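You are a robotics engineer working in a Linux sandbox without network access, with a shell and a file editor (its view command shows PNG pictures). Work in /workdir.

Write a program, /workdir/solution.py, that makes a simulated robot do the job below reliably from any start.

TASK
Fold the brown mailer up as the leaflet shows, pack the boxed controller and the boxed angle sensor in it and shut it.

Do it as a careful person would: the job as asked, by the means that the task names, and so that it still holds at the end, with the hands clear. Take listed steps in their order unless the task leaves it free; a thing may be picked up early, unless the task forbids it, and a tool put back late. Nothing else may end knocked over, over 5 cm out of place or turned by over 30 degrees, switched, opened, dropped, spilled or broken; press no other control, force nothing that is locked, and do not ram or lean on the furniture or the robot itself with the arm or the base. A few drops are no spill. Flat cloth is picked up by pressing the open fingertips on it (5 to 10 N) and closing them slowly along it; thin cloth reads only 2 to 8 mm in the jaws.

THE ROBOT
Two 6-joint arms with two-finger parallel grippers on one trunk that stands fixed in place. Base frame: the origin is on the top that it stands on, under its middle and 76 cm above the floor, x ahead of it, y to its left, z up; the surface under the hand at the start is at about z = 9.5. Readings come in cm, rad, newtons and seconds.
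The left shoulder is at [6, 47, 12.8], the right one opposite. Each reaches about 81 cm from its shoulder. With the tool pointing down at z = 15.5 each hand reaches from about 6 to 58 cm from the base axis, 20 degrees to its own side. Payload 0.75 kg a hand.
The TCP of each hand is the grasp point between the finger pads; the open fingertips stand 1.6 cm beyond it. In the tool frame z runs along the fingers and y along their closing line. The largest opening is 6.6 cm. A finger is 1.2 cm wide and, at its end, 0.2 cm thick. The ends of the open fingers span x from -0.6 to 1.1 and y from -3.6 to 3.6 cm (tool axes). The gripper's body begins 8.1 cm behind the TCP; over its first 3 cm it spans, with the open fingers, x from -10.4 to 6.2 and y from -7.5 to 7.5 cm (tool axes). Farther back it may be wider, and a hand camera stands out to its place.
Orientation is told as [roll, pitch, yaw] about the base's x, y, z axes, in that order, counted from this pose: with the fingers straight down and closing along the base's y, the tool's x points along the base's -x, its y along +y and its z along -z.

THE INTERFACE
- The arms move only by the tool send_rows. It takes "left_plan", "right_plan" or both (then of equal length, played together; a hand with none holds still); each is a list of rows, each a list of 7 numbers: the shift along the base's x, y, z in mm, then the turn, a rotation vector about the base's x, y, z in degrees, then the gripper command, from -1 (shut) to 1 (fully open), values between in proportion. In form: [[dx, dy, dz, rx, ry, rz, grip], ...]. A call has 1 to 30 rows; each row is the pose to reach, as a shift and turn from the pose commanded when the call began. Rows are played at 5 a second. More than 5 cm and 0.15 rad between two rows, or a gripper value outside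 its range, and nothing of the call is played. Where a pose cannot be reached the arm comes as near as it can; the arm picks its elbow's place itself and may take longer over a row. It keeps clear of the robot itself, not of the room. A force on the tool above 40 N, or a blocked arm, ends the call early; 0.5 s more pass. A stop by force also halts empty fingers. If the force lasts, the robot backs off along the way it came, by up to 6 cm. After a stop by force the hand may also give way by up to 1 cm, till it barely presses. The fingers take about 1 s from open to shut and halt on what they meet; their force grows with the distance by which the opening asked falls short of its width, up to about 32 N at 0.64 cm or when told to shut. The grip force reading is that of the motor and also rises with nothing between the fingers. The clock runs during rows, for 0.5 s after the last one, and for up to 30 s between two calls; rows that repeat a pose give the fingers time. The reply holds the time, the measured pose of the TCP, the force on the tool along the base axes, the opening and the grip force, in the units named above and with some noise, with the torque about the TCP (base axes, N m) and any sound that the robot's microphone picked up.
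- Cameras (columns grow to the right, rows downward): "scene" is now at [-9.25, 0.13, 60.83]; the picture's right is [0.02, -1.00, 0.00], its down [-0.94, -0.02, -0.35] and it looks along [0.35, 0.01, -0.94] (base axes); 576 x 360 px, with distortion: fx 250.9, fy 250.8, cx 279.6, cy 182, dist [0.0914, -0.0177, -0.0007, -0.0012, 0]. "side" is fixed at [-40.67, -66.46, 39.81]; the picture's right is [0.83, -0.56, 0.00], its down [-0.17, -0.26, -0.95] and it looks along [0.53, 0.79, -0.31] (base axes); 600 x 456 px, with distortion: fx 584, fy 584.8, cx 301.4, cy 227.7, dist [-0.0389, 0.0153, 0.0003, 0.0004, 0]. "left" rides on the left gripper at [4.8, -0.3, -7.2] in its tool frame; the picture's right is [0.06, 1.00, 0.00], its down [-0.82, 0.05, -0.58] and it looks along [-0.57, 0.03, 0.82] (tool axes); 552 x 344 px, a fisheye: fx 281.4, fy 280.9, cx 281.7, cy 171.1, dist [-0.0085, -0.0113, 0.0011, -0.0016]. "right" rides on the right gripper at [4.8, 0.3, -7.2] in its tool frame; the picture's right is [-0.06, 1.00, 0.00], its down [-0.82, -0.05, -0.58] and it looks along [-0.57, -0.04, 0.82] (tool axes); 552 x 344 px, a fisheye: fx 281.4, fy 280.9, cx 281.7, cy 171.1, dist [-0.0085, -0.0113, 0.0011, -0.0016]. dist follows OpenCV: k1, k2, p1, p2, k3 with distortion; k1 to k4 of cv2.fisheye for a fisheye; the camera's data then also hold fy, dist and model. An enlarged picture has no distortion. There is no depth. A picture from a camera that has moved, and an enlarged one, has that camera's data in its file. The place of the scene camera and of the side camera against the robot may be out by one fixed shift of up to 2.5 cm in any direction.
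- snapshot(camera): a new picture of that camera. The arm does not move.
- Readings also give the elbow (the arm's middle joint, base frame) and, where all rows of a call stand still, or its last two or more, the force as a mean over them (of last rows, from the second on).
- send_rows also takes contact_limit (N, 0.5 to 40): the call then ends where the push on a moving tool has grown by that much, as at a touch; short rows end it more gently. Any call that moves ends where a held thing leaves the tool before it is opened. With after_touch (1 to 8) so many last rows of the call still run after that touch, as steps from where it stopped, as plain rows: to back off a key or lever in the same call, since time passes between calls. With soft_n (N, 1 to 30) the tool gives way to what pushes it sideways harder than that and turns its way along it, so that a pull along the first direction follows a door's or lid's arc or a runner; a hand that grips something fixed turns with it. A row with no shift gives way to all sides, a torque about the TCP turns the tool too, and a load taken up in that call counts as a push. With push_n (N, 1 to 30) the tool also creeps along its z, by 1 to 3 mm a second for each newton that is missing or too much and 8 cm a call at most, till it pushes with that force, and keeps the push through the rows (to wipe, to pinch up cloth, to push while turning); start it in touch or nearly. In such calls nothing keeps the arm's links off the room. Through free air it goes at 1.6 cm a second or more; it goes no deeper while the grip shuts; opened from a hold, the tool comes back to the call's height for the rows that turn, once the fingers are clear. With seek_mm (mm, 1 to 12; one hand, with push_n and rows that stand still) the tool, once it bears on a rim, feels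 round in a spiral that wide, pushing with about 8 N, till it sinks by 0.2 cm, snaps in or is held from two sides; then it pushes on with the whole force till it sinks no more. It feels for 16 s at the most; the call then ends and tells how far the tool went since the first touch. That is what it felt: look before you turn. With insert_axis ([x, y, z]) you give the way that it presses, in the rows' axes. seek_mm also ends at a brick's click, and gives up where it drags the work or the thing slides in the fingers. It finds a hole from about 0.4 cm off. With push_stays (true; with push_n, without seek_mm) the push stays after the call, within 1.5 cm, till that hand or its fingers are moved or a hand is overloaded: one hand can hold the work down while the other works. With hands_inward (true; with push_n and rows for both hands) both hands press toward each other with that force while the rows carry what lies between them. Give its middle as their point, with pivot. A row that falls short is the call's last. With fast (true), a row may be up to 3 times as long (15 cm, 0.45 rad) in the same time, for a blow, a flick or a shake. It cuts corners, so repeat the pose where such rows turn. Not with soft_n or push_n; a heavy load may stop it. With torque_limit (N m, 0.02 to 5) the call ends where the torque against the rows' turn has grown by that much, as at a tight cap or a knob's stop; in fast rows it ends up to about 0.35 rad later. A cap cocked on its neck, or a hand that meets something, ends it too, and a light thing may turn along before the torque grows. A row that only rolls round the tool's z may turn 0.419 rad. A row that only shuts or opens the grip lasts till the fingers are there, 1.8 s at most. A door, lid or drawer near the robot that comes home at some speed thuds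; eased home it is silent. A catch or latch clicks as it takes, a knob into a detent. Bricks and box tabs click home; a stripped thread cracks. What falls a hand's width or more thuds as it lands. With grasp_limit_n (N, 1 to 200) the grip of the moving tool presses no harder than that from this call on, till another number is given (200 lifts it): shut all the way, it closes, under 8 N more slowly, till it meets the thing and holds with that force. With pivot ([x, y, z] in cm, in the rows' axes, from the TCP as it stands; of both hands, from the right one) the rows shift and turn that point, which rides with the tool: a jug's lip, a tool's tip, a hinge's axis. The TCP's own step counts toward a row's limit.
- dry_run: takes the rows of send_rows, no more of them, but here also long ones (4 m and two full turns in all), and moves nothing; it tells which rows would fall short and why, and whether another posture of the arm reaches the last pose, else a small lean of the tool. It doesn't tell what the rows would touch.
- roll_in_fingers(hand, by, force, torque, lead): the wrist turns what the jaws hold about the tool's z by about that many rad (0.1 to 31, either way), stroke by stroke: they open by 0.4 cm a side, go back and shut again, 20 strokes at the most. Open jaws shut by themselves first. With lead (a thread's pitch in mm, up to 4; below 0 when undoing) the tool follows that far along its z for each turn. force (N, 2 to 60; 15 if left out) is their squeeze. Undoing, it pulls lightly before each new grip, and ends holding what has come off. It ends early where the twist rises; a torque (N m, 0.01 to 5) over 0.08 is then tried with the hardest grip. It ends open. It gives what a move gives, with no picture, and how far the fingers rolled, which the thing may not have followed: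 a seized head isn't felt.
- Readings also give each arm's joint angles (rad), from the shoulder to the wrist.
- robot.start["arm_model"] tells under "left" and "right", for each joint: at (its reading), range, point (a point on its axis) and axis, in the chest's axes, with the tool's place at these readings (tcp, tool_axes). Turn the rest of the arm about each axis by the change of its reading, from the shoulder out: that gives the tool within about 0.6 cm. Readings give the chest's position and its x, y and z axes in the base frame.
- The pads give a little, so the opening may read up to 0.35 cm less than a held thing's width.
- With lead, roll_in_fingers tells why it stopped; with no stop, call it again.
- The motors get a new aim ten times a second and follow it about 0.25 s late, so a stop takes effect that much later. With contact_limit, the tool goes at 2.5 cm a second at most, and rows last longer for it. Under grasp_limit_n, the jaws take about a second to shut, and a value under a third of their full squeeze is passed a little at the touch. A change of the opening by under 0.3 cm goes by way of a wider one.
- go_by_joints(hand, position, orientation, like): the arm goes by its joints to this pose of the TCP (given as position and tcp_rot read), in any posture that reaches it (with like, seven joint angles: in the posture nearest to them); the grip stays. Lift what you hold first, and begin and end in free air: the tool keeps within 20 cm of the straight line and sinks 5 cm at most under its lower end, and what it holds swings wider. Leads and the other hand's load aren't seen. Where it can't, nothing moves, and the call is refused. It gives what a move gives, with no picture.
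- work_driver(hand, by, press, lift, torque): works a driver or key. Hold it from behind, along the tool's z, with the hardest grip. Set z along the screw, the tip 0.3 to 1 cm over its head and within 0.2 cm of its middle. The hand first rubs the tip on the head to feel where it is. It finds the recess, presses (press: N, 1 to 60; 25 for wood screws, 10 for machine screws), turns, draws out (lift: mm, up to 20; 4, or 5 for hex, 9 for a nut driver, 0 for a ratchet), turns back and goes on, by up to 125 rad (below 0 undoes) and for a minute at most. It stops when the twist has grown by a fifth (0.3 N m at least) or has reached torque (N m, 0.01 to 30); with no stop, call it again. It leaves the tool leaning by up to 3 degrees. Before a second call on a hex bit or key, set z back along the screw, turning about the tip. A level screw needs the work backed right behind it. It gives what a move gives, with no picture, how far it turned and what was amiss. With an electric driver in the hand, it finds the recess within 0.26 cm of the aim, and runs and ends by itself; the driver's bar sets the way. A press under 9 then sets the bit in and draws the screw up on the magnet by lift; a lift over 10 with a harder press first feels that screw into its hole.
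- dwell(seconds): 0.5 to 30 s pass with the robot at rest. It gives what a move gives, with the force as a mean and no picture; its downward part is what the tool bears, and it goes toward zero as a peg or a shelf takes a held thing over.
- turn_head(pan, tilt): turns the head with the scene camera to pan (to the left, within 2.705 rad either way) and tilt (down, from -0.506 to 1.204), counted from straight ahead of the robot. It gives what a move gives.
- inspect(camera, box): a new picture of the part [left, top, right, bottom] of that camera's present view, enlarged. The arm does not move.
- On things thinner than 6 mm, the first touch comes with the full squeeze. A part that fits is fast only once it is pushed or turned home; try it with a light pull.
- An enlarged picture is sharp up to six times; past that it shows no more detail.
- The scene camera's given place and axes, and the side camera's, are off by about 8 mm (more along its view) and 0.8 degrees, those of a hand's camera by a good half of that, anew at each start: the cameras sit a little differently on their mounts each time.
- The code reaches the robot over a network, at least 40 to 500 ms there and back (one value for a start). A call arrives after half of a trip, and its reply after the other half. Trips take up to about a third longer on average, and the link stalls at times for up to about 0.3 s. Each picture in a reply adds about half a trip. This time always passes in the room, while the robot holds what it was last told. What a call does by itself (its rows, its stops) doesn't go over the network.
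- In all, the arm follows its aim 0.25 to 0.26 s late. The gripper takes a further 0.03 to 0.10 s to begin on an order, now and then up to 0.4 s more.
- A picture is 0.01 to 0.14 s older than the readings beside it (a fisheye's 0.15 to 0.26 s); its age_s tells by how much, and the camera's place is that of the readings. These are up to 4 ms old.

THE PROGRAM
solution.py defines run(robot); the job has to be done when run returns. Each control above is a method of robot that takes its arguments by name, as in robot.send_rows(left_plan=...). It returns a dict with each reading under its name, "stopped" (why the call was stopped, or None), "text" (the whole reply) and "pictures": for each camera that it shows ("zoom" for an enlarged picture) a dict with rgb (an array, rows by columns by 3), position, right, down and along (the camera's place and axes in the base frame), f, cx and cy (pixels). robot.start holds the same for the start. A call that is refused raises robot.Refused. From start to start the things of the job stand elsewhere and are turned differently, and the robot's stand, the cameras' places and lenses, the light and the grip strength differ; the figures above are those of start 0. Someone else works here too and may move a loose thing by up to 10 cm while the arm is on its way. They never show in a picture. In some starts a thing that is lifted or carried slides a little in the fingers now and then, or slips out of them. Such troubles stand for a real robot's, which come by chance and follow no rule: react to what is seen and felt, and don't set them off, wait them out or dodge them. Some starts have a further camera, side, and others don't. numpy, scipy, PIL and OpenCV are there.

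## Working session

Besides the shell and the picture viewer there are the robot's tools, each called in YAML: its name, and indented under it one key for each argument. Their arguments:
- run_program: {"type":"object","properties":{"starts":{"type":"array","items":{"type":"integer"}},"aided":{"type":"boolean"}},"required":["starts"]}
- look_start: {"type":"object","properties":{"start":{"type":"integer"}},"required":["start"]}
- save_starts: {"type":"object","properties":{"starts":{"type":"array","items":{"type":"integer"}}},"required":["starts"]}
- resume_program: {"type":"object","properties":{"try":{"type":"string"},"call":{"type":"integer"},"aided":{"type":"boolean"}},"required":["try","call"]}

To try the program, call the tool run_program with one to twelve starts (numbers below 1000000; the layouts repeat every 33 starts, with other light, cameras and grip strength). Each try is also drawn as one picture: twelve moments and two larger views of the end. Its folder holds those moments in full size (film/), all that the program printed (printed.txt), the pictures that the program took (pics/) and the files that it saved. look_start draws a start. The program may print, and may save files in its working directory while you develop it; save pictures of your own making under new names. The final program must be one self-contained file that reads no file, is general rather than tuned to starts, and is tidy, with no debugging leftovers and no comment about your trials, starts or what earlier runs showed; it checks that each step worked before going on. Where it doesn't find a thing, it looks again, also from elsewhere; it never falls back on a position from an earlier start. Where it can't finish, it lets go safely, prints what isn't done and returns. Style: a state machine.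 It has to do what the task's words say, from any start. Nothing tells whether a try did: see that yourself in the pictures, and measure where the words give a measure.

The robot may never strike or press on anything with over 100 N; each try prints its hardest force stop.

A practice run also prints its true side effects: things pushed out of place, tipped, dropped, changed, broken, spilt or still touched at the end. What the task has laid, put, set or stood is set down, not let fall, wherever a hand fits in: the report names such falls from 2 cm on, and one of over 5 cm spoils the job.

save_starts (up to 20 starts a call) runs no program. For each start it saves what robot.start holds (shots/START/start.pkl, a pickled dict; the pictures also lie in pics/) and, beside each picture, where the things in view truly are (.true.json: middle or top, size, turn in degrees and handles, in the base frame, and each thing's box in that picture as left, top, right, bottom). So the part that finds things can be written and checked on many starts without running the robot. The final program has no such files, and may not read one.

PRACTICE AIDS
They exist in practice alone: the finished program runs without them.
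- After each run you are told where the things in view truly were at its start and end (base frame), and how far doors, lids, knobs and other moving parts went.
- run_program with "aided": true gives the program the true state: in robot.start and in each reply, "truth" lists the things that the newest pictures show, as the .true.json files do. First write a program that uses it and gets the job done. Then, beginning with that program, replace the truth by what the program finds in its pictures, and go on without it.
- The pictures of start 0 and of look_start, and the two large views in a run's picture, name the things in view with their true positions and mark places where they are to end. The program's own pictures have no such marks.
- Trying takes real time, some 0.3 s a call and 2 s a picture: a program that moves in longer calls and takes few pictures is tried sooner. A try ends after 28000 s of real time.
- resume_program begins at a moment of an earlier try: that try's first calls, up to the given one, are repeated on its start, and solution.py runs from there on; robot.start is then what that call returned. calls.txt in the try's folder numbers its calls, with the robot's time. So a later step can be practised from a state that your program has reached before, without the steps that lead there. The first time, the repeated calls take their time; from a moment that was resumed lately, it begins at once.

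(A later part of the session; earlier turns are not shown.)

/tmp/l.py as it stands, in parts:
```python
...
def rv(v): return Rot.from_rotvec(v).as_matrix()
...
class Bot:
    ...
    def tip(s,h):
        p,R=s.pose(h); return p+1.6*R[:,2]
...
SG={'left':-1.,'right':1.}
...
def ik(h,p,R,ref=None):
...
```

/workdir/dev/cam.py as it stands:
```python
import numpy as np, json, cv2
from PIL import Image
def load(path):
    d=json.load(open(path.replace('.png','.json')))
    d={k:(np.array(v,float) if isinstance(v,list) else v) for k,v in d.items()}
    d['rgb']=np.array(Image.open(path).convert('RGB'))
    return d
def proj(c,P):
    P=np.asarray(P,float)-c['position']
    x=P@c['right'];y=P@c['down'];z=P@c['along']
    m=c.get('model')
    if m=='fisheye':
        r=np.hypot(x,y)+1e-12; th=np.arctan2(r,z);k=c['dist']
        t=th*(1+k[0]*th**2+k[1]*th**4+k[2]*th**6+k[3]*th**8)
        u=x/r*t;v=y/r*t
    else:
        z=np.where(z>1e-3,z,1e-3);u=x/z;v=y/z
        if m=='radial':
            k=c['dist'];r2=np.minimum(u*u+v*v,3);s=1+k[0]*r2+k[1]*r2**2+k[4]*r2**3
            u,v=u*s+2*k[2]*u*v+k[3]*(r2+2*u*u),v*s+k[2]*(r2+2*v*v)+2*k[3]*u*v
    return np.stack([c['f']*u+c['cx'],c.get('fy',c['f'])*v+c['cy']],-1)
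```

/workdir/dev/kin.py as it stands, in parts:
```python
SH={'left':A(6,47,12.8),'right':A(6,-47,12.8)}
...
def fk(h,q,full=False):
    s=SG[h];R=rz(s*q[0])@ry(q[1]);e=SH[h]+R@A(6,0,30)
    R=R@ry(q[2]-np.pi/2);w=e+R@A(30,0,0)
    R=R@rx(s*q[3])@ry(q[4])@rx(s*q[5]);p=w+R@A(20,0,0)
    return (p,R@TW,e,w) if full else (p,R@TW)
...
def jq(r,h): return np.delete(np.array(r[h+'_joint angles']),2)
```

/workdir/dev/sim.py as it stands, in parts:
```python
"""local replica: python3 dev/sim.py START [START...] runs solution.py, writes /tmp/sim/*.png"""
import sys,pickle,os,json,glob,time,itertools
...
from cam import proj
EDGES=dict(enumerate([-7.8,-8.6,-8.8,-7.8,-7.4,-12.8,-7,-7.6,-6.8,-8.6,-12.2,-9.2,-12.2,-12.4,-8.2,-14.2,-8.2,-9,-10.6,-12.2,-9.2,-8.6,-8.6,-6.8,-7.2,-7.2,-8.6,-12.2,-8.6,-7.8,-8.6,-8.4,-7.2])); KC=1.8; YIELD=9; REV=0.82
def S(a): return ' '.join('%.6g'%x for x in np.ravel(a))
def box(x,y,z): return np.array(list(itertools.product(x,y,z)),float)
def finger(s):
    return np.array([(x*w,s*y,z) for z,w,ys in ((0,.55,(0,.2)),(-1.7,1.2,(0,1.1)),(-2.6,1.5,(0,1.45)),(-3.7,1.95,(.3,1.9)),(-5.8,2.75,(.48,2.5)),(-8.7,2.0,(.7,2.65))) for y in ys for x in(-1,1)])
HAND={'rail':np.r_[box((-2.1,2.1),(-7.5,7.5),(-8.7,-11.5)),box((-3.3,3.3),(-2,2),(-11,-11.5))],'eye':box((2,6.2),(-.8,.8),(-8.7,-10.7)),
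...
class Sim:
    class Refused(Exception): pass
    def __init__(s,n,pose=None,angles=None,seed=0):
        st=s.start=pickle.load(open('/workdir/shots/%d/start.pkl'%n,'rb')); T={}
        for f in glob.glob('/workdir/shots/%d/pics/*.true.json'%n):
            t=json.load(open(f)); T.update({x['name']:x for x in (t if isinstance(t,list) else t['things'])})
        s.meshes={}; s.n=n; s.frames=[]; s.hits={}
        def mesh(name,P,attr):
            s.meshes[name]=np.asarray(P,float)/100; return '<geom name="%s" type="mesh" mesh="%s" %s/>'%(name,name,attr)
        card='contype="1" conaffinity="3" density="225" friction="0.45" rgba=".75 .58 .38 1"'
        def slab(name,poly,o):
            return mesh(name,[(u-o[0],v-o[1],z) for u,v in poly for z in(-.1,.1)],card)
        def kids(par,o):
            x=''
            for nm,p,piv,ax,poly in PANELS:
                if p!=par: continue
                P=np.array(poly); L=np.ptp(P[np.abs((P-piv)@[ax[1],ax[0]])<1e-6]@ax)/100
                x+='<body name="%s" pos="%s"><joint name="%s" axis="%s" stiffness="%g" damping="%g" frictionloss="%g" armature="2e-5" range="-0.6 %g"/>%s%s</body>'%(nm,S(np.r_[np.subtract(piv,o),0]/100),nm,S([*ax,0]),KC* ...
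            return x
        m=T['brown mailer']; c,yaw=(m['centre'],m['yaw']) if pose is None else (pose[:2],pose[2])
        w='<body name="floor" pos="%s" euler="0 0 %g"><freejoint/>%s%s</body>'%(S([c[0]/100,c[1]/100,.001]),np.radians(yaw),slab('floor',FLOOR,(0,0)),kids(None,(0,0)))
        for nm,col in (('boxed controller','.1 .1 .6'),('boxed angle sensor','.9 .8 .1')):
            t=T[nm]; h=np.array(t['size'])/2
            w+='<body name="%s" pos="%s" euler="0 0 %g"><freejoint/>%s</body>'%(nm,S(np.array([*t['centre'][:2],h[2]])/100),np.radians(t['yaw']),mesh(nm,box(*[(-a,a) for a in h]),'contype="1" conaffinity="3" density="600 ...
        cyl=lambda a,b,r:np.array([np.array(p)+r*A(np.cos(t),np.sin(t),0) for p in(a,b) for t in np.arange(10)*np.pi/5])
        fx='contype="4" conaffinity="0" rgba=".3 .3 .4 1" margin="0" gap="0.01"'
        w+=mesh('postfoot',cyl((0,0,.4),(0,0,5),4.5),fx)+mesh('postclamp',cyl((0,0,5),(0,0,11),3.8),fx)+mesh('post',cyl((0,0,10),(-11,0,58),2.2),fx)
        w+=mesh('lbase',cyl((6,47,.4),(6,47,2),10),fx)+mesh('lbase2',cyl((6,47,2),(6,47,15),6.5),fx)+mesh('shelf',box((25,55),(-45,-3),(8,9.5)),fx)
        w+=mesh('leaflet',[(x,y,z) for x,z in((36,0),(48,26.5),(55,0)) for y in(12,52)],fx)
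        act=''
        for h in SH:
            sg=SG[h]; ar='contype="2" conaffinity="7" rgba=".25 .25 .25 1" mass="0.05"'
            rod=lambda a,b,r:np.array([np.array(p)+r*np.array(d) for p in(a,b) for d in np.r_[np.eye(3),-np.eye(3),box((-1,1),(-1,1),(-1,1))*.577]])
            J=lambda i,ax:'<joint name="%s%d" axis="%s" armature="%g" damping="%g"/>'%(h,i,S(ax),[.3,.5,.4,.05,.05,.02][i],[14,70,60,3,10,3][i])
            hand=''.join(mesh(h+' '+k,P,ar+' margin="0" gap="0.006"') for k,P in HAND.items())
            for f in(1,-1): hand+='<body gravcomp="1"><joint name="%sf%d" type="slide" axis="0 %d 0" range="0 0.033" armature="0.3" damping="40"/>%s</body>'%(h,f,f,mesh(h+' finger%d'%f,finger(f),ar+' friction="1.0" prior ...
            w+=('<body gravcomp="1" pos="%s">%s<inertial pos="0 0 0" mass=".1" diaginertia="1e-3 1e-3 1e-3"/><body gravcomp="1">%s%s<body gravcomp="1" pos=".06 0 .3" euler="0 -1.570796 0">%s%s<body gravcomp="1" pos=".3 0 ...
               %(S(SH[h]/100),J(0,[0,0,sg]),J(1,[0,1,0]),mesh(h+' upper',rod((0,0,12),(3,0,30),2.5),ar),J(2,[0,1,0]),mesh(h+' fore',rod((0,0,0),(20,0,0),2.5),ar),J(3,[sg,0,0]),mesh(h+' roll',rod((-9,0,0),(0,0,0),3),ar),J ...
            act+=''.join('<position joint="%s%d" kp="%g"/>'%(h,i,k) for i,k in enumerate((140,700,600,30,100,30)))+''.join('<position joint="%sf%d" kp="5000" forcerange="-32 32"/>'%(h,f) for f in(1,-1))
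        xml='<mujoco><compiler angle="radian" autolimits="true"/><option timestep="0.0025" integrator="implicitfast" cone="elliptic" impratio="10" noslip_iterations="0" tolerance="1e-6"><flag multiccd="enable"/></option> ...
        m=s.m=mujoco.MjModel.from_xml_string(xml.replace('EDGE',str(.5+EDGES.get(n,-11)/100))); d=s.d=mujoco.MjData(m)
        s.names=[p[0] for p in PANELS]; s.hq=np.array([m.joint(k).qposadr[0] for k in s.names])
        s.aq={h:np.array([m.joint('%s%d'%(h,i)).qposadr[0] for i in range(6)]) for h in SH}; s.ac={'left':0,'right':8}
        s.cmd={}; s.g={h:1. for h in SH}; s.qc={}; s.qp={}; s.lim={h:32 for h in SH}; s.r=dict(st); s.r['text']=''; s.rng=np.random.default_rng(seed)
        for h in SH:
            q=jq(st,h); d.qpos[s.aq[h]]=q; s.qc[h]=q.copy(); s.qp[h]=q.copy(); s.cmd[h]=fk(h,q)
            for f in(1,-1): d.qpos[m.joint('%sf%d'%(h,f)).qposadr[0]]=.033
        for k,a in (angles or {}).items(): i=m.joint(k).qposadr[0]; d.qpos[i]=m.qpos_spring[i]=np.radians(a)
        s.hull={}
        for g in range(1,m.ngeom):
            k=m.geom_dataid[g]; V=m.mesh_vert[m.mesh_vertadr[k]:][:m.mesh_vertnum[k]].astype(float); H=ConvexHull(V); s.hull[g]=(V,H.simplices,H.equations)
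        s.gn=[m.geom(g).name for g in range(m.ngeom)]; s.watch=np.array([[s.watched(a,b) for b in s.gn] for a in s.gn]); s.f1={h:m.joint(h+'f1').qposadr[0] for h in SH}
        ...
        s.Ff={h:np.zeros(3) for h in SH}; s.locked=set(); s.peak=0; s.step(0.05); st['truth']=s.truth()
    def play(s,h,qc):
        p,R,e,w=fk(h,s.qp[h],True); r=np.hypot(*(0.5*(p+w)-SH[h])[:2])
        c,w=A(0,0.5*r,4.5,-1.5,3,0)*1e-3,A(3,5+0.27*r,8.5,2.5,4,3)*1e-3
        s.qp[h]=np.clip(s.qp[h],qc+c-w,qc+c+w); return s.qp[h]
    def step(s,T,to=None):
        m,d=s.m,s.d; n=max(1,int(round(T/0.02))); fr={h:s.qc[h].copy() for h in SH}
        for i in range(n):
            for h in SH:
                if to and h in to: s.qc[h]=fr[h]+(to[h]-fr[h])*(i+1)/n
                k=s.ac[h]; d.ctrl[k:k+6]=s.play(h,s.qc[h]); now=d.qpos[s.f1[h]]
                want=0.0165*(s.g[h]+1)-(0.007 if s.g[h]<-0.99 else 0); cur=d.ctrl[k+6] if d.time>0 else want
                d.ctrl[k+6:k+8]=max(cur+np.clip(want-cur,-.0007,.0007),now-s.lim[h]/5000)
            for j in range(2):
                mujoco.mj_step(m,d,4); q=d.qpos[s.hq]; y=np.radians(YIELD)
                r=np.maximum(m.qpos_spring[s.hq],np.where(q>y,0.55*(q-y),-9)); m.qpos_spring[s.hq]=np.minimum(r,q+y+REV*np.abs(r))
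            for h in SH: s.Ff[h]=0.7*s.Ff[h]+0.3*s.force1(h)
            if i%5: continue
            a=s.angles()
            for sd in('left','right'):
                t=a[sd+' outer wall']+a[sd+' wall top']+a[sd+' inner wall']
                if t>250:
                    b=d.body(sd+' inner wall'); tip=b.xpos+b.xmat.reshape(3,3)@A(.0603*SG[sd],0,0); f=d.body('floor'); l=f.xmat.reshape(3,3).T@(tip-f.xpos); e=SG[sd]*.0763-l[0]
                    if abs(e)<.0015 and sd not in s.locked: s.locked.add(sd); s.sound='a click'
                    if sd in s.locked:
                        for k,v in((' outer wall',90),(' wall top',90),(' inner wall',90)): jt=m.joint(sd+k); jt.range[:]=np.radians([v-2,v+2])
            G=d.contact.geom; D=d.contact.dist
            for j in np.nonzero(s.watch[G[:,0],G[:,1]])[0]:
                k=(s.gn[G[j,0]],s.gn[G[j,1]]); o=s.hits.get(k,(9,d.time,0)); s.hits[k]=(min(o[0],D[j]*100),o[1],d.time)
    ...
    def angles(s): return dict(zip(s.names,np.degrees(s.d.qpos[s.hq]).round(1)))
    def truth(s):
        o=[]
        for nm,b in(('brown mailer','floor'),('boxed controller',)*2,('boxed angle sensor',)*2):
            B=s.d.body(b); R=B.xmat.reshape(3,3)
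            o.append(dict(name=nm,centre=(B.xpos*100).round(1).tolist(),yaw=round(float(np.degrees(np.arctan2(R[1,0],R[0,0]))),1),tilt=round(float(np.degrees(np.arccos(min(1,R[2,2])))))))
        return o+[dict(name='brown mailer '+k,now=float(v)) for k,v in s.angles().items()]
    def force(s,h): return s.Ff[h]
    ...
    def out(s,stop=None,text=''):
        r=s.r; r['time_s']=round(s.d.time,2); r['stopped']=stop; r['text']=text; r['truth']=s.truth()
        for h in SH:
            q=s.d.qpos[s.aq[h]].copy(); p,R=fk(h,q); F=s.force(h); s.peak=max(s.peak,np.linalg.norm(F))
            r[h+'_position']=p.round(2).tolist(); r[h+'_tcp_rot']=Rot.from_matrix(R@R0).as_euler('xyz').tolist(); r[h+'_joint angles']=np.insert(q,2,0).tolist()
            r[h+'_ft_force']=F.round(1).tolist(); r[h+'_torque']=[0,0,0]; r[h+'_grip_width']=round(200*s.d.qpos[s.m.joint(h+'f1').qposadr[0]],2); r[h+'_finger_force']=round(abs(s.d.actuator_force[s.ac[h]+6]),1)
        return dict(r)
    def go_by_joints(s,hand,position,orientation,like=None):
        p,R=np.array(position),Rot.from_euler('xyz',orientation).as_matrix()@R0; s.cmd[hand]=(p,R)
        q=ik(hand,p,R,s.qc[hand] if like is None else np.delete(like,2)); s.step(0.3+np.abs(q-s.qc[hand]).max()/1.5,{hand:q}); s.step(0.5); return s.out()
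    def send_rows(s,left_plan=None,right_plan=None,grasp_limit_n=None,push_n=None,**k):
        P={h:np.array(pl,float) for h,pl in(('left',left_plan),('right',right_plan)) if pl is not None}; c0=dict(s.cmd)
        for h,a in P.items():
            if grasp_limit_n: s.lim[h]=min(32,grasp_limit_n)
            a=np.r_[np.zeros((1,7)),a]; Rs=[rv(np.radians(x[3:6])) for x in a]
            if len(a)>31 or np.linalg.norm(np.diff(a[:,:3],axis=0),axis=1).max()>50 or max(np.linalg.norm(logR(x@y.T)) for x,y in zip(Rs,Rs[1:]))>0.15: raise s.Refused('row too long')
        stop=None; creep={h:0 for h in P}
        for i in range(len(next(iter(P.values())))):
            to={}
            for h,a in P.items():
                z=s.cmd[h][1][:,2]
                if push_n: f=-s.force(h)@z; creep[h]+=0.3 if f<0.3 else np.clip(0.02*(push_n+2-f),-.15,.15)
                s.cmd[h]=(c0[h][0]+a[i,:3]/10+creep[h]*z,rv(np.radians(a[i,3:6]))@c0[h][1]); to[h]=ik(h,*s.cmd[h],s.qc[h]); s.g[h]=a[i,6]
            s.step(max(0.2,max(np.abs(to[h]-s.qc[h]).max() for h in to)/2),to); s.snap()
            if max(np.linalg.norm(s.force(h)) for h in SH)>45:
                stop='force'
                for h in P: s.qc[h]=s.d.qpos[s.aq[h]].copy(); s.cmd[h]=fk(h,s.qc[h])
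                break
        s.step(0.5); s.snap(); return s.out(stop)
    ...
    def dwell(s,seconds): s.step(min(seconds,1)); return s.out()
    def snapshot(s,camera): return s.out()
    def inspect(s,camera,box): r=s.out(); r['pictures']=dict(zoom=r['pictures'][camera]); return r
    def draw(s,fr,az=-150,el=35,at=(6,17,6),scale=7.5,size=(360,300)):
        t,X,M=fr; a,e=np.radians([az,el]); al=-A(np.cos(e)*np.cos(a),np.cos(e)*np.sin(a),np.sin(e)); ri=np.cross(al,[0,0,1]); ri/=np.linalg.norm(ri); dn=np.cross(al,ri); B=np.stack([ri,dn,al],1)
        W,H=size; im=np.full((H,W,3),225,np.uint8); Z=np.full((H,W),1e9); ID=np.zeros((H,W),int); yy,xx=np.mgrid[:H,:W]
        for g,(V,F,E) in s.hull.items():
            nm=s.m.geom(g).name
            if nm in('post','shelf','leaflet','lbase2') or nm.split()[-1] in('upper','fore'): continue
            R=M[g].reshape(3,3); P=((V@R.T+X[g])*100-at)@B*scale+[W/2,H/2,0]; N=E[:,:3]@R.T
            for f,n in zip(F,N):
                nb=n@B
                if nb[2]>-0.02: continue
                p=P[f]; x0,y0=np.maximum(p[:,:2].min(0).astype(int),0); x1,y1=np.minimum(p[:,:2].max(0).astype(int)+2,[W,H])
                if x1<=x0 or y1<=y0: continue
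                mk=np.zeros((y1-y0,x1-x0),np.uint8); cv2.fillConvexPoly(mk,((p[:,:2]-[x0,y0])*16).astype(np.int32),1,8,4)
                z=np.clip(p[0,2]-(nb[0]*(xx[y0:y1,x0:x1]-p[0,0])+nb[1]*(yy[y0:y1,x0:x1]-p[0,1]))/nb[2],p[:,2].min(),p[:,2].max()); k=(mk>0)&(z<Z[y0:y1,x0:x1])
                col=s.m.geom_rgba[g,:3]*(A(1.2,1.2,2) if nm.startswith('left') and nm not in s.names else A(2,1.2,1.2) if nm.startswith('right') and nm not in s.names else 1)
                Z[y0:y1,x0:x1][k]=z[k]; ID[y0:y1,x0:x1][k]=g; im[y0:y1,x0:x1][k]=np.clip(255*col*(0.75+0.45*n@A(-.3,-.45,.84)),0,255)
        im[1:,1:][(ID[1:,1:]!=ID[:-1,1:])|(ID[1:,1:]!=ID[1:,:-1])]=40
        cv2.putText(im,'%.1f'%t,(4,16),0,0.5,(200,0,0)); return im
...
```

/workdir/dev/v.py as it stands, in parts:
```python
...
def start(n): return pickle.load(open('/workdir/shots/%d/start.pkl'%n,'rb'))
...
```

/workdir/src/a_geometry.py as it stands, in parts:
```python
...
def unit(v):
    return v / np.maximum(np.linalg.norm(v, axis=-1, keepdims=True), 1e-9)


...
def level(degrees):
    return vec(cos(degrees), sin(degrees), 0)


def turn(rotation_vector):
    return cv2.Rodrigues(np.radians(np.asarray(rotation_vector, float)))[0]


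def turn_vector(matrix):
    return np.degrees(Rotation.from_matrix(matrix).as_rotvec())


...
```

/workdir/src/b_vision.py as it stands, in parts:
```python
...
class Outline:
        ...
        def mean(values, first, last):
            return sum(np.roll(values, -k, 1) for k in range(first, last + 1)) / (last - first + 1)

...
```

View /tmp/m.png

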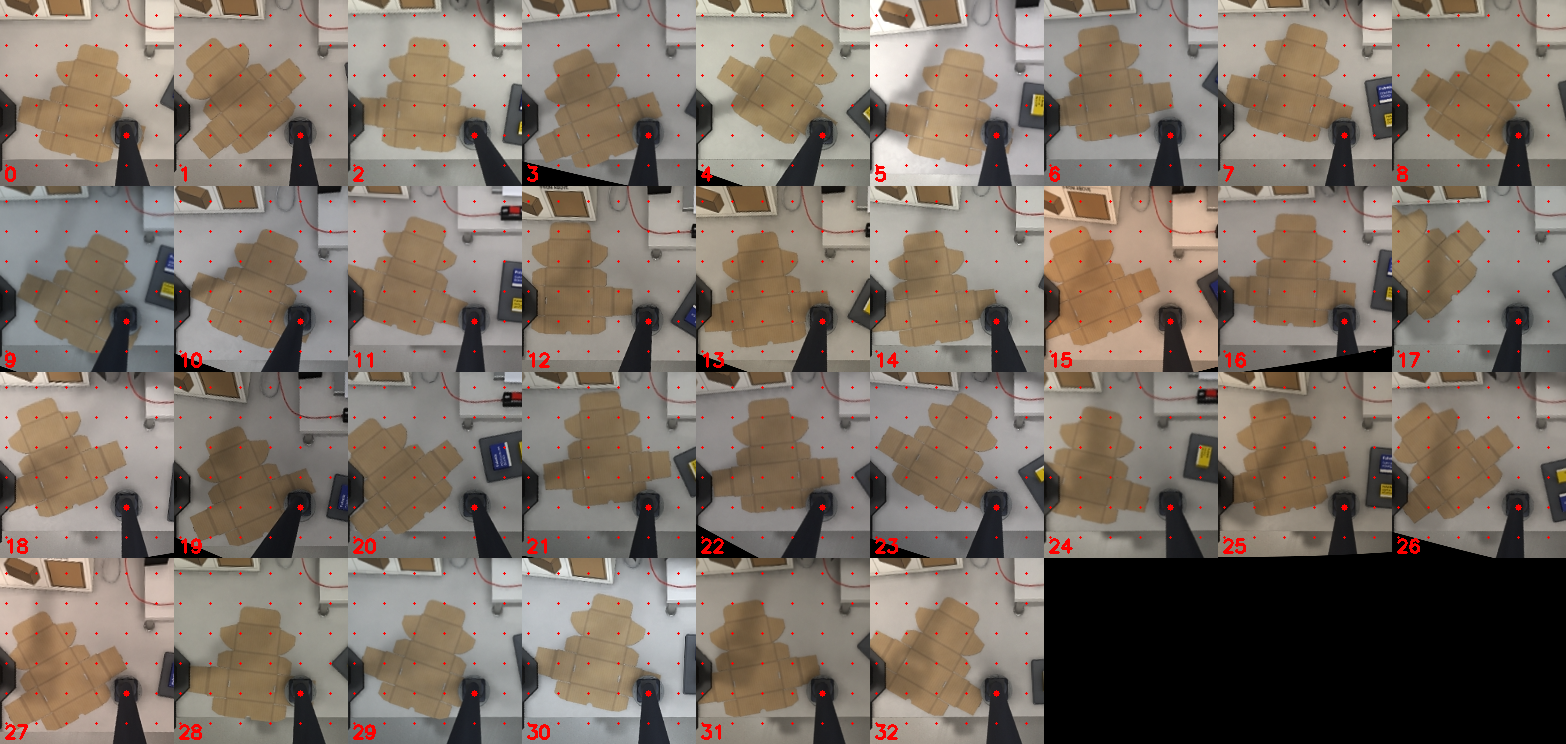

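```bash
cd /workdir; python3 - <<'EOF'
exec(open('dev/v.py').read())
A=vec; exec(open('/workdir/dev/kin.py').read())
R0=np.diag([-1.,1,-1]);E=[]
for n in range(33):
    st=start(n)
    for h in SH:
        p,R=fk(h,jq(st,h)); E.append(np.r_[p-st[h+'_position'],turn_vector(R@(Rotation.from_euler('xyz',st[h+'_tcp_rot']).as_matrix()@R0).T)])
print(np.mean(E,0),np.abs(E).max(0))
print([(start(n)['left_position'],start(n)['right_position']) for n in range(0,33,3)])
print(start(0)['text'][:900]); print({k:v for k,v in start(0)['pictures']['scene'].items() if k!='rgb'})
print([start(n)['pictures']['scene']['position'] for n in range(0,33,4)], [start(n)['pictures']['scene']['f'] for n in range(0,33,4)], [start(n)['pictures']['left']['f'] for n in range(0,33,4)], sum('side' in start(n)['pictures'] for n in range(33)))
print([j['range'] for j in start(0)['arm_model']['left']['joints']] if 'joints' in start(0)['arm_model']['left'] else start(0)['arm_model']['left'].keys())
EOF
cat runs/029_start13/calls.txt | tail -8; cat runs/029_start13/printed.txt | head -20; cat runs/026_start13/pics/002_scene.json
```

```text
[ 0.02  0.01 -0.03  0.01  0.05  0.02] [0.08 0.08 0.14 0.15 0.25 0.17]
[([32.23, 14.66, 26.09], [32.29, -14.45, 20.76]), ([37.76, 18.04, 20.69], [34.21, -9.1, 20.64]), ([40.34, 34.69, 22.96], [34.85, -6.44, 20.6]), ([41.03, 33.99, 23.99], [28.97, -0.53, 20.51]), ([31.53, 35.54, 25.39], [29.18, -41.2, 20.51]), ([32.88, 44.13, 30.7], [28.97, 1.16, 20.47]), ([30.64, 28.46, 32.23], [28.98, 1.28, 20.49]), ([38.35, 16.8, 20.71], [31.39, -16.33, 24.62]), ([37.63, 44.69, 26.55], [29.05, 1.19, 20.82]), ([32.74, 47.61, 26.74], [29.92, -46.98, 20.51]), ([28.89, 20.51, 28.13], [28.95, -1.14, 20.59])]
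time_s: 0.0
left_position: [32.23, 14.66, 26.09]
left_tcp_rot: [0.009, 0.008, -0.004]
left_ft_force: [0.9, -0.5, 0.2]
left_torque: [0.0, 0.01, -0.02]
left_grip_width: 6.61
left_finger_force: 0.1
left_joint angles: [0.888, 0.22, 0.0, 1.175, 0.002, 1.759, 0.887]
left_elbow: [13.92, 37.67, 40.72]
right_position: [32.29, -14.45, 20.76]
right_tcp_rot: [-0.007, 0.009, 0.002]
right_ft_force: [0.9, -0.1, 0.5]
right_torque: [-0.02, 0.03, -0.01]
right_grip_width: 6.58
right_finger_force: 0.0
right_joint angles: [0.89, 0.209, 0.0, 1.367, 0.002, 1.576, 0.888]
right_elbow: [13.62, -37.47, 40.64]
chest position: [0.01, -0.01, 12.8]
chest axes: [[1.0, -0.0002, 0.0], [0.0002, 1.0, 0.0], [0.0, 0.0, 1.0]]
head pan, tilt: [0.019, 1.211]
{'position': array([-9.25,  0.13, 60.83]), 'right': array([ 0.02, -1.  ,  0.  ]), 'down': array([-0.94, -0.02, -0.35]), 'along': array([ 0.35,  0.01, -0.94]), 'f': 250.9, 'cx': 279.6, 'cy': 182.0, 'fy': 250.8, 'dist': array([ 0.09, -0.02, -0.  , -0.  ,  0.  ]), 'model': 'radial', 'age_s': 0.046}
[array([-9.25,  0.13, 60.83]), array([-9.26, -2.11, 61.03]), array([-8.85, -0.71, 61.12]), array([-9.15, -0.55, 60.92]), array([-8.07,  1.57, 61.79]), array([-9.47,  2.15, 60.91]), array([-9.44,  2.06, 60.92]), array([-9.12,  0.12, 60.91]), array([-9.16,  0.71, 60.91])] [250.9, 225.2, 221.7, 261.9, 283.6, 243.6, 206.1, 244.0, 279.7] [281.4, 281.4, 281.4, 281.4, 281.4, 281.4, 281.4, 281.4, 281.4] 33
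dict_keys(['at', 'range', 'point', 'axis', 'slides', 'tcp', 'tool_axes'])
96 115.2 s inspect
97 116.2 s send_rows
98 117.5 s send_rows
99 120.2 s send_rows
100 120.4 s inspect
101 123.1 s send_rows
102 124.4 s send_rows
103 124.5 s inspect
{"position": [-9.42, 2.03, 60.91], "right": [0.2944, -0.9557, 0.0], "down": [-0.8907, -0.2744, -0.3624], "along": [0.3463, 0.1067, -0.932], "f": 248.7, "cx": 279.6, "cy": 182.0, "fy": 248.6, "dist": [0.0914, -0.0177, -0.0007, -0.0012, 0], "model": "radial", "age_s": 0.062}
```

```bash
cd /workdir/src
cat > c_arms.py <<'EOF'
# ---------------------------------------------------------------- the arms

HANDS = ('left', 'right')
SHOULDER = {'left': vec(6, 47, 12.8), 'right': vec(6, -47, 12.8)}
JOINT_LOW = vec(-3.0, -1.78, 0.07, -3.0, -1.78, -3.0)
JOINT_HIGH = vec(3.0, 1.19, 3.05, 3.0, 2.15, 3.0)
TOOL_ON_WRIST = np.array([[0, 0, 1.0], [0, 1, 0], [-1, 0, 0]])
TOOL_DOWN = np.diag([-1.0, 1, -1])
FINGERTIP = vec(0.4, 0, 1.62)
OPEN = 6.6


class Failed(Exception):
    """A step did not work."""


class Pose:
    """The point between the fingertips, the tool's axes and the opening of the jaws (below 0: squeezing)."""

    def __init__(self, tip, axes, opening):
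        self.tip, self.axes, self.opening = tip, axes, opening

    @property
    def tcp(self):
        return self.tip - self.axes @ FINGERTIP

    def shifted(self, shift):
        return Pose(self.tip + shift, self.axes, self.opening)

    def opened(self, opening):
        return Pose(self.tip, self.axes, opening)

    def back(self, distance):
        return self.shifted(-distance * self.axes[:, 2])

    def at_height(self, z):
        return self.shifted((z - self.tip[2]) * Z)

    def turned(self, rotation, about):
        return Pose(about + rotation @ (self.tip - about), rotation @ self.axes, self.opening)

    def toward(self, other, t):
        return Pose(self.tip + t * (other.tip - self.tip), turn(t * turn_vector(other.axes @ self.axes.T)) @ self.axes,
                    self.opening + t * (other.opening - self.opening))


def tool_axes(fingers, closing):
    fingers = unit(fingers)
    closing = unit(closing - (closing @ fingers) * fingers)
    return np.stack([np.cross(closing, fingers), closing, fingers], 1)


def leaning(toward, tilt, roll=0):
    """Fingers down, tilted to point toward a heading; without roll they close in the plane of that tilt."""
    ahead = level(toward)
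    return tool_axes(sin(tilt) * ahead - cos(tilt) * Z, cos(tilt) * ahead + sin(tilt) * Z) @ turn(roll * Z)


def about(axis, radians):
    return cv2.Rodrigues(axis * radians)[0]


def forward(hand, q):
    """The TCP and the tool's axes at these joint angles."""
    s = SIDES[hand]
    axes = about(Z, s * q[0]) @ about(Y, q[1])
    elbow = SHOULDER[hand] + axes @ vec(6, 0, 30)
    axes = axes @ about(Y, q[2] - np.pi / 2)
    wrist = elbow + 30 * axes[:, 0]
    axes = axes @ about(X, s * q[3]) @ about(Y, q[4]) @ about(X, s * q[5])
    return wrist + 20 * axes[:, 0], axes @ TOOL_ON_WRIST


def inverse(hand, tcp, axes, near=None):
    """Joint angles for a pose: the posture nearest to `near`, else the one with the wrist bent down."""
    s = SIDES[hand]
    span = tcp - 20 * axes[:, 2] - SHOULDER[hand]
    azimuth, distance, upper = np.arctan2(span[1], span[0]), np.linalg.norm(span), np.hypot(6, 30)
    if not 3 < distance < upper + 30:
        return None
    rise = np.arcsin(span[2] / distance) + np.arccos((upper ** 2 + distance ** 2 - 900) / (2 * upper * distance))
    shoulder = np.arctan2(30, 6) - rise
    elbow = np.pi - np.arccos((upper ** 2 + 900 - distance ** 2) / (60 * upper)) + np.arctan2(6, 30)
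    rest = (about(Z, azimuth) @ about(Y, shoulder + elbow - np.pi / 2)).T @ axes @ TOOL_ON_WRIST.T
    twist, bend, roll = np.arctan2(rest[1, 0], -rest[2, 0]), np.arccos(np.clip(rest[0, 0], -1, 1)), np.arctan2(*rest[0, 1:])
    q = vec(s * azimuth, shoulder, elbow, s * twist, bend, s * roll)
    flipped = (q * [1, 1, 1, 1, -1, 1] + np.pi * vec(1, 1, 1, 2, 1, 2)) % (2 * np.pi) - np.pi
    return flipped if near is not None and abs(flipped - near).sum() < abs(q - near).sum() else q


class Arm:
    """One arm: what it was told, where it truly is, and how to lead it so that sag and friction cancel."""

    def __init__(self, hand, reply):
        self.hand = hand
        self.zero = np.zeros(6)
        self.drift = np.zeros(6)
        self.read(reply)
        self.anchor(forward(hand, self.joints), OPEN)

    def read(self, reply):
        def get(name):
            return np.array(reply[f'{self.hand}_{name}'], float)

        rough = np.delete(get('joint angles'), 2)
        fine = inverse(self.hand, get('position'), Rotation.from_euler('xyz', get('tcp_rot')).as_matrix() @ TOOL_DOWN, rough)
        self.joints = rough if fine is None or abs(fine - rough).max() > 0.05 else fine
        self.width, self.force = float(get('grip_width')), get('ft_force')

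    def pose_at(self, joints, opening):
        tcp, axes = forward(self.hand, joints + self.zero)
        return Pose(tcp + axes @ FINGERTIP, axes, opening)

    @property
    def pose(self):
        return self.pose_at(self.joints, self.width)

    def joints_for(self, pose, near=None):
        """The joint readings at which the hand truly has this pose, or None where it is out of reach."""
        q = inverse(self.hand, pose.tcp, pose.axes, near)
        return None if q is None or (q - self.zero < JOINT_LOW).any() or (q - self.zero > JOINT_HIGH).any() else q - self.zero

    def slack(self, q):
        """How far each joint sags from its command, and how far friction lets it stay off that."""
        tcp, axes = forward(self.hand, q)
        radius = np.linalg.norm((tcp - 10 * axes[:, 2] - SHOULDER[self.hand])[:2])
        return vec(0, 0.5 * radius, 4.5, -1.5, 3, 0) / 1000, vec(3, 5 + 0.27 * radius, 8.5, 2.5, 4, 3) / 1000

    def anchor(self, command, opening):
        self.command, self.aim_joints = command, self.joints
        self.aim = self.pose_at(self.joints, opening)
        told = inverse(self.hand, *command, self.joints)
        sag, friction = self.slack(self.joints)
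        self.way = np.zeros(6) if told is None else np.clip((sag + told - self.joints) / friction, -1, 1)

    def lead(self, pose):
        """Takes a pose as the next aim and gives the TCP and axes to command for it."""
        q = self.joints_for(pose, self.aim_joints)
        if q is None or abs(q - self.aim_joints).max() > 1.2:
            raise Failed(f'the {self.hand} hand cannot reach {np.round(pose.tip, 1)}')
        self.way = np.clip(self.way + (q - self.aim_joints) / 0.002, -1, 1)
        self.aim, self.aim_joints = pose, q
        sag, friction = self.slack(q)
        self.command = forward(self.hand, q - sag - self.drift + friction * self.way)
        return self.command


class Hands:
    """Moves both arms along true poses."""

    def __init__(self, robot):
        self.robot = robot
        self.arms = {hand: Arm(hand, robot.start) for hand in HANDS}
        self.heard = ''

    def __getitem__(self, hand):
        return self.arms[hand]

    def take(self, reply):
        for arm in self.arms.values():
            arm.read(reply)
        self.heard += reply['text']

    def reset(self, hand):
        """Makes the commanded pose known again; the hand must be in free air."""
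        arm = self.arms[hand]
        tcp, axes = forward(hand, arm.joints)
        self.take(self.robot.go_by_joints(hand=hand, position=tcp.tolist(), like=np.insert(arm.joints, 2, 0).tolist(),
                                          orientation=Rotation.from_matrix(axes @ TOOL_DOWN).as_euler('xyz').tolist()))
        arm.anchor((tcp, axes), arm.aim.opening)

    def move(self, speed=2.5, hold=0, free=True, **paths):
        """Leads each named hand through its pose or poses, at most `speed` cm a row; `free` if nothing is touched."""
        paths = {hand: path if isinstance(path, list) else [path] for hand, path in paths.items()}
        rows = {hand: [self.arms[hand].aim] for hand in paths}
        for i in range(max(map(len, paths.values()))):
            legs = {hand: (rows[hand][-1], path[min(i, len(path) - 1)]) for hand, path in paths.items()}
            count = max(max(np.linalg.norm(b.tip - a.tip) / speed, np.linalg.norm(turn_vector(b.axes @ a.axes.T)) / 5.5,
                            abs(b.opening - a.opening) / 1.5, 0.5) for a, b in legs.values())
            count = int(np.ceil(count - 1e-6))
            for hand, (a, b) in legs.items():
                rows[hand] += [a.toward(b, (k + 1) / count) for k in range(count)]
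        rows = {hand: poses[1:] + poses[-1:] * hold for hand, poses in rows.items()}
        for hand, poses in rows.items():
            trial = copy.deepcopy(self.arms[hand])
            for pose in poses:
                trial.lead(pose)
        for first in range(0, len(next(iter(rows.values()))), 30):
            self.play({hand: poses[first:first + 30] for hand, poses in rows.items()}, free)

    def play(self, rows, free):
        plans, before = {}, {hand: self.arms[hand].joints for hand in rows}
        for hand, poses in rows.items():
            arm = self.arms[hand]
            origin, start_axes = arm.command
            plans[hand + '_plan'] = [
                [*(10 * (tcp - origin)).tolist(), *turn_vector(axes @ start_axes.T).tolist(),
                 float(np.clip(2 * pose.opening / OPEN - 1, -1, 1))] for pose in poses for tcp, axes in [arm.lead(pose)]]
        reply = self.robot.send_rows(**plans)
        self.take(reply)
        for hand in rows:
            arm = self.arms[hand]
            if reply['stopped']:
                arm.anchor(forward(hand, arm.joints), arm.aim.opening)
            elif free:
                arm.drift += 0.35 * (arm.joints - arm.aim_joints) * (abs(arm.joints - before[hand]) > 0.004)
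        if reply['stopped']:
            raise Failed(f'the move was stopped: {reply["stopped"]}')

    def swing(self, hand, goal):
        """The poses along which a hand gets to a goal by turning each joint evenly."""
        arm = self.arms[hand]
        end = arm.joints_for(goal)
        if end is None:
            raise Failed(f'the {hand} hand cannot reach {np.round(goal.tip, 1)}')
        fine = [arm.pose_at(arm.aim_joints + t * (end - arm.aim_joints), goal.opening) for t in np.linspace(0, 1, 41)]
        effort = np.cumsum([0] + [max(np.linalg.norm(b.tip - a.tip) / 3.3, np.linalg.norm(turn_vector(b.axes @ a.axes.T)) / 5.2)
                                  for a, b in zip(fine, fine[1:])])
        shares = np.interp(np.linspace(0, effort[-1], int(effort[-1]) + 2)[1:], effort, np.linspace(0, 1, 41))
        return [arm.pose_at(arm.aim_joints + t * (end - arm.aim_joints), goal.opening) for t in shares[:-1]] + [goal]

    def travel(self, **goals):
        self.move(speed=3.5, **{hand: self.swing(hand, goal) for hand, goal in goals.items()})

EOF
cd ..; python3 - <<'EOF'
s=open('dev/sim.py').read()
# finger shape with its true offset
s=s.replace("""    return np.array([(x*w,s*y,z) for z,w,ys in ((0,.55,(0,.2)),(-1.7,1.2,(0,1.1)),(-2.6,1.5,(0,1.45)),(-3.7,1.95,(.3,1.9)),(-5.8,2.75,(.48,2.5)),(-8.7,2.0,(.7,2.65))) for y in ys for x in(-1,1)])""",
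"""    return np.array([(c+x*w,s*y,z+.02) for z,c,w,ys in ((0,.42,.5,(0,.17)),(-2.62,.45,1.0,(0,1.3)),(-3.7,.4,1.5,(.3,1.9)),(-5.8,.3,2.4,(.48,2.5)),(-8.7,0,2.0,(.7,2.65))) for y in ys for x in(-1,1)])""")
s=s.replace("KC=1.8; YIELD=9; REV=0.82","MY=1.2; LAY={11:(26,7),20:(26,7),24:(26,7),32:(26,7),15:(22,3),5:(23,-2),10:(23,-2),12:(23,-2),13:(23,-2),19:(23,-2),27:(23,-2)}")
s=s.replace("""S([*ax,0]),KC*L,0.03*L,KC*L*0.017,1.7 if 'top' in nm else 3.1,slab(nm,poly,piv),kids(nm,piv))""","""S([*ax,0]),MY*L/.14,0.04*L,0.1*MY*L,1.9 if 'top' in nm else 3.05,slab(nm,poly,piv),kids(nm,piv)); s.L[nm]=L""")
s=s.replace('range="-0.6 %g"','range="-1.2 %g"')
s=s.replace("s.meshes={}; s.n=n;","s.L={}; s.meshes={}; s.n=n;")
s=s.replace("""mujoco.mj_step(m,d,4); q=d.qpos[s.hq]; y=np.radians(YIELD)
                r=np.maximum(m.qpos_spring[s.hq],np.where(q>y,0.55*(q-y),-9)); m.qpos_spring[s.hq]=np.minimum(r,q+y+REV*np.abs(r))""",
"""mujoco.mj_step(m,d,4); s.crease()""")
s=s.replace("    def play(s,h,qc):","""    def crease(s):
        q=s.d.qpos[s.hq]; y=.14; r=s.m.qpos_spring[s.hq]; e=y+np.abs(r)*.82
        r=np.where(q-r>e,np.where(r>=0,.55*(q-y),q-e),r); r=np.minimum(r,q+np.minimum(e,.56))
        s.m.qpos_spring[s.hq]=r; s.m.jnt_stiffness[s.hj]=s.My/(y+np.abs(r)*.82)
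    def play(s,h,qc):""")
s=s.replace("s.hq=np.array([m.joint(k).qposadr[0] for k in s.names])","s.hq=np.array([m.joint(k).qposadr[0] for k in s.names]); s.hj=np.array([m.joint(k).id for k in s.names]); s.My=np.array([MY*s.L[k] for k in s.names])")
# room per layout
s=s.replace("mesh('shelf',box((25,55),(-45,-3),(8,9.5)),fx)","mesh('shelf',box((lg[0]-2,55),(-45,lg[1]+1),(8,9.5)),fx)+mesh('shelfleg',cyl((*lg,0),(*lg,8),1.2),fx)")
s=s.replace("        fx='contype","        lg=LAY.get(n,(27,-2)); lf=EDGES[n]+45\n        fx='contype")
s=s.replace("((36,0),(48,26.5),(55,0))","((lf,0),(lf+12,26.5),(lf+19,0))")
# joint offsets and cameras
s=s.replace("        for h in SH:\n            q=jq(st,h); d.qpos[s.aq[h]]=q; s.qc[h]=q.copy(); s.qp[h]=q.copy(); s.cmd[h]=fk(h,q)",
"""        s.zero={}; s.mount={k:(s.rng.normal(0,.35*err*(2.5 if k=='scene' else 1),3),rv(np.radians(s.rng.normal(0,.4*err,3)))) for k in('left','right','scene')}; s.sound=''
        for h in SH:
            w=np.r_[0,0,0,np.radians(s.rng.normal(0,2.2*err,3))]; p,R=fk(h,ik(h,A(20,-15*SG[h],10),R0)); q=ik(h,p,R)
            Jm=np.array([(fk(h,q+1e-4*e)[0]-p)/1e-4 for e in np.eye(6)]).T; w[:3]=-np.linalg.solve(Jm[:,:3],Jm@w+s.rng.normal(0,.3*err,3)); s.zero[h]=w
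            q=jq(st,h); d.qpos[s.aq[h]]=q+w; s.qc[h]=q.copy(); s.qp[h]=q.copy(); s.cmd[h]=fk(h,q)""")
s=s.replace("angles=None,seed=0):","angles=None,seed=0,err=1):").replace("default_rng(seed)","default_rng(seed*100+n)")
s=s.replace("d.ctrl[k:k+6]=s.play(h,s.qc[h]);","d.ctrl[k:k+6]=s.play(h,s.qc[h])+s.zero[h];")
s=s.replace("q=s.d.qpos[s.aq[h]].copy(); p,R=fk(h,q); F=s.force(h)","q=s.d.qpos[s.aq[h]]-s.zero[h]; p,R=fk(h,q); F=s.force(h)")
s=s.replace("s.qc[h]=s.d.qpos[s.aq[h]].copy(); s.cmd[h]=fk(h,s.qc[h])","s.qc[h]=s.d.qpos[s.aq[h]]-s.zero[h]; s.cmd[h]=fk(h,s.qc[h])")
s=s.replace("r['text']=text;","r['text']=text+s.sound; s.sound='';")
a=s.index("    def snapshot(s,camera)"); b=s.index("    def draw(s,fr")
s=s[:a]+'''    def camera(s,name):
        c={k:v for k,v in s.start['pictures'][name].items() if k!='rgb'}; H,W=s.start['pictures'][name]['rgb'].shape[:2]; sh,ro=s.mount[name]
        if name=='scene': p,B=c['position'],np.stack([c['right'],c['down'],c['along']],1); return c,W,H,p+sh,B@ro
        mp=A(4.8,.3*SG[name],-7.2); mB=Rot.from_matrix([[-.06*SG[name],-.8167,-.574],[.9982,-.049*SG[name],-.0345*SG[name]],[0,-.575,.818]]).as_matrix(); q=s.d.qpos[s.aq[name]]
        p,R=fk(name,q-s.zero[name]); c['position']=p+R@mp; c['right'],c['down'],c['along']=(R@mB).T; p,R=fk(name,q)
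        return c,W,H,p+R@(mp+sh),R@mB@ro
    def render(s,c,W,H,p,B,name):
        u,v=np.meshgrid((np.arange(W)-c['cx'])/c['f'],(np.arange(H)-c['cy'])/c.get('fy',c['f'])); k=c.get('dist')
        if c.get('model')=='fisheye':
            r=np.hypot(u,v)+1e-9; t=r.copy()
            for i in range(5): t=r/np.polyval([*k[::-1],1],np.minimum(t,1.4)**2)
            D=np.stack([u/r*np.sin(t),v/r*np.sin(t),np.cos(t)],-1)
        else:
            if k is not None: u,v=cv2.undistortPoints(np.stack([u,v],-1).reshape(-1,1,2),np.eye(3),np.array(k)).reshape(H,W,2).transpose(2,0,1)
            D=np.stack([u,v,1+0*u],-1)
        D=(D@B.T).astype(np.float32); Zb=np.where(D[...,2]<-.01,-p[2]/np.minimum(D[...,2],-.01),1e3); on=(p[0]+Zb*D[...,0]>EDGES[s.n])&(Zb<500)
        im=np.where(on[...,None],A(182,176,168),A(135,130,124)); Zb=np.where(on,Zb,1e3); cc=dict(c,position=p,right=B[:,0],down=B[:,1],along=B[:,2])
        for g,(V,F,E) in s.hull.items():
            nm=s.gn[g]
            if nm in(name+' eye',name+' rail'): continue
            R=s.d.geom_xmat[g].reshape(3,3); o=s.d.geom_xpos[g]*100; Q=V@R.T*100+o; z=(Q-p)@B[:,2]
            if z.max()<.3: continue
            x0,y0,x1,y1=0,0,W,H
            if z.min()>.3:
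                uv=proj(cc,np.r_[Q,(Q[F[:,0]]+Q[F[:,1]])/2,(Q[F[:,1]]+Q[F[:,2]])/2,(Q[F[:,0]]+Q[F[:,2]])/2]); x0,y0=np.maximum(uv.min(0).astype(int)-8,0); x1,y1=np.minimum(uv.max(0).astype(int)+9,[W,H])
            elif nm not in s.names+['floor'] and 'finger' not in nm: continue
            if x1<=x0 or y1<=y0: continue
            E=np.unique(E.round(5),axis=0); N=(E[:,:3]@R.T).astype(np.float32); dd=(N@(p-o)+E[:,3]*100).astype(np.float32); den=D[y0:y1,x0:x1]@N.T; t=-dd/np.where(den==0,1e-9,den)
            te=np.where(den<0,t,-1e9); i=te.argmax(-1); te=te.max(-1); k=(te<np.where(den>0,t,1e9).min(-1))&(te>0)&(te<Zb[y0:y1,x0:x1])
            card=nm in s.names or nm=='floor'; col=A(172,132,90) if card else 200*s.m.geom_rgba[g,:3] if 'boxed' in nm else A(190,188,180) if nm in('leaflet','shelf') else A(45,44,42)
            sh=(0.72+0.28*N[:,2]+0.08*N[:,0])*(np.where(np.abs(N@s.d.xmat[s.m.geom_bodyid[g]].reshape(3,3)[:,2])<.5,.45,1) if card else 1)
            Zb[y0:y1,x0:x1][k]=te[k]; im[y0:y1,x0:x1][k]=sh[i[k]][:,None]*col
        return dict(c,rgb=np.clip(cv2.GaussianBlur(im,(0,0),.7)+s.rng.normal(0,1.5,im.shape),0,255).astype(np.uint8))
    def snapshot(s,camera): return dict(pictures={camera:s.render(*s.camera(camera),camera)},truth=s.truth(),text='',stopped=None)
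    def inspect(s,camera,box):
        c,W,H,p,B=s.camera(camera); k=min(W/(box[2]-box[0]),H/(box[3]-box[1])); z={a:c[a] for a in('position','right','down','along')}
        z.update(f=c['f']*k,cx=(c['cx']-box[0])*k,cy=(c['cy']-box[1])*k)
        return dict(pictures=dict(zoom=s.render(z,int((box[2]-box[0])*k),int((box[3]-box[1])*k),p,B,camera)),truth=s.truth(),text='',stopped=None)
'''+s[b:]
s=s.replace("nm in('post','shelf','leaflet','lbase2')","nm in('post','shelf','leaflet','lbase2','shelfleg')")
open('dev/sim.py','w').write(s)
EOF
cat > /tmp/t8.py <<'EOF'
import sys; sys.path.insert(0,'/workdir/dev')
from sim import *
s=Sim(18); s.go_by_joints('left',[14,24,10],[0,0,0]); t=time.time()
ims=[s.snapshot('left')['pictures']['left']['rgb'],s.snapshot('scene')['pictures']['scene']['rgb'],s.inspect('scene',[120,110,340,290])['pictures']['zoom']['rgb']]; print(time.time()-t,[i.shape for i in ims])
cv2.imwrite('/tmp/m.png',np.hstack([i[:344] for i in ims])[...,::-1])
EOF
python3 /tmp/t8.py; python3 -c "
from PIL import Image
import glob
print({Image.open(f).size for f in glob.glob('/workdir/runs/*/pics/*zoom.png')})"
```

```text
1.0647048950195312 [(344, 552, 3), (360, 576, 3), (360, 440, 3)]
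{(600, 453), (576, 358)}
```

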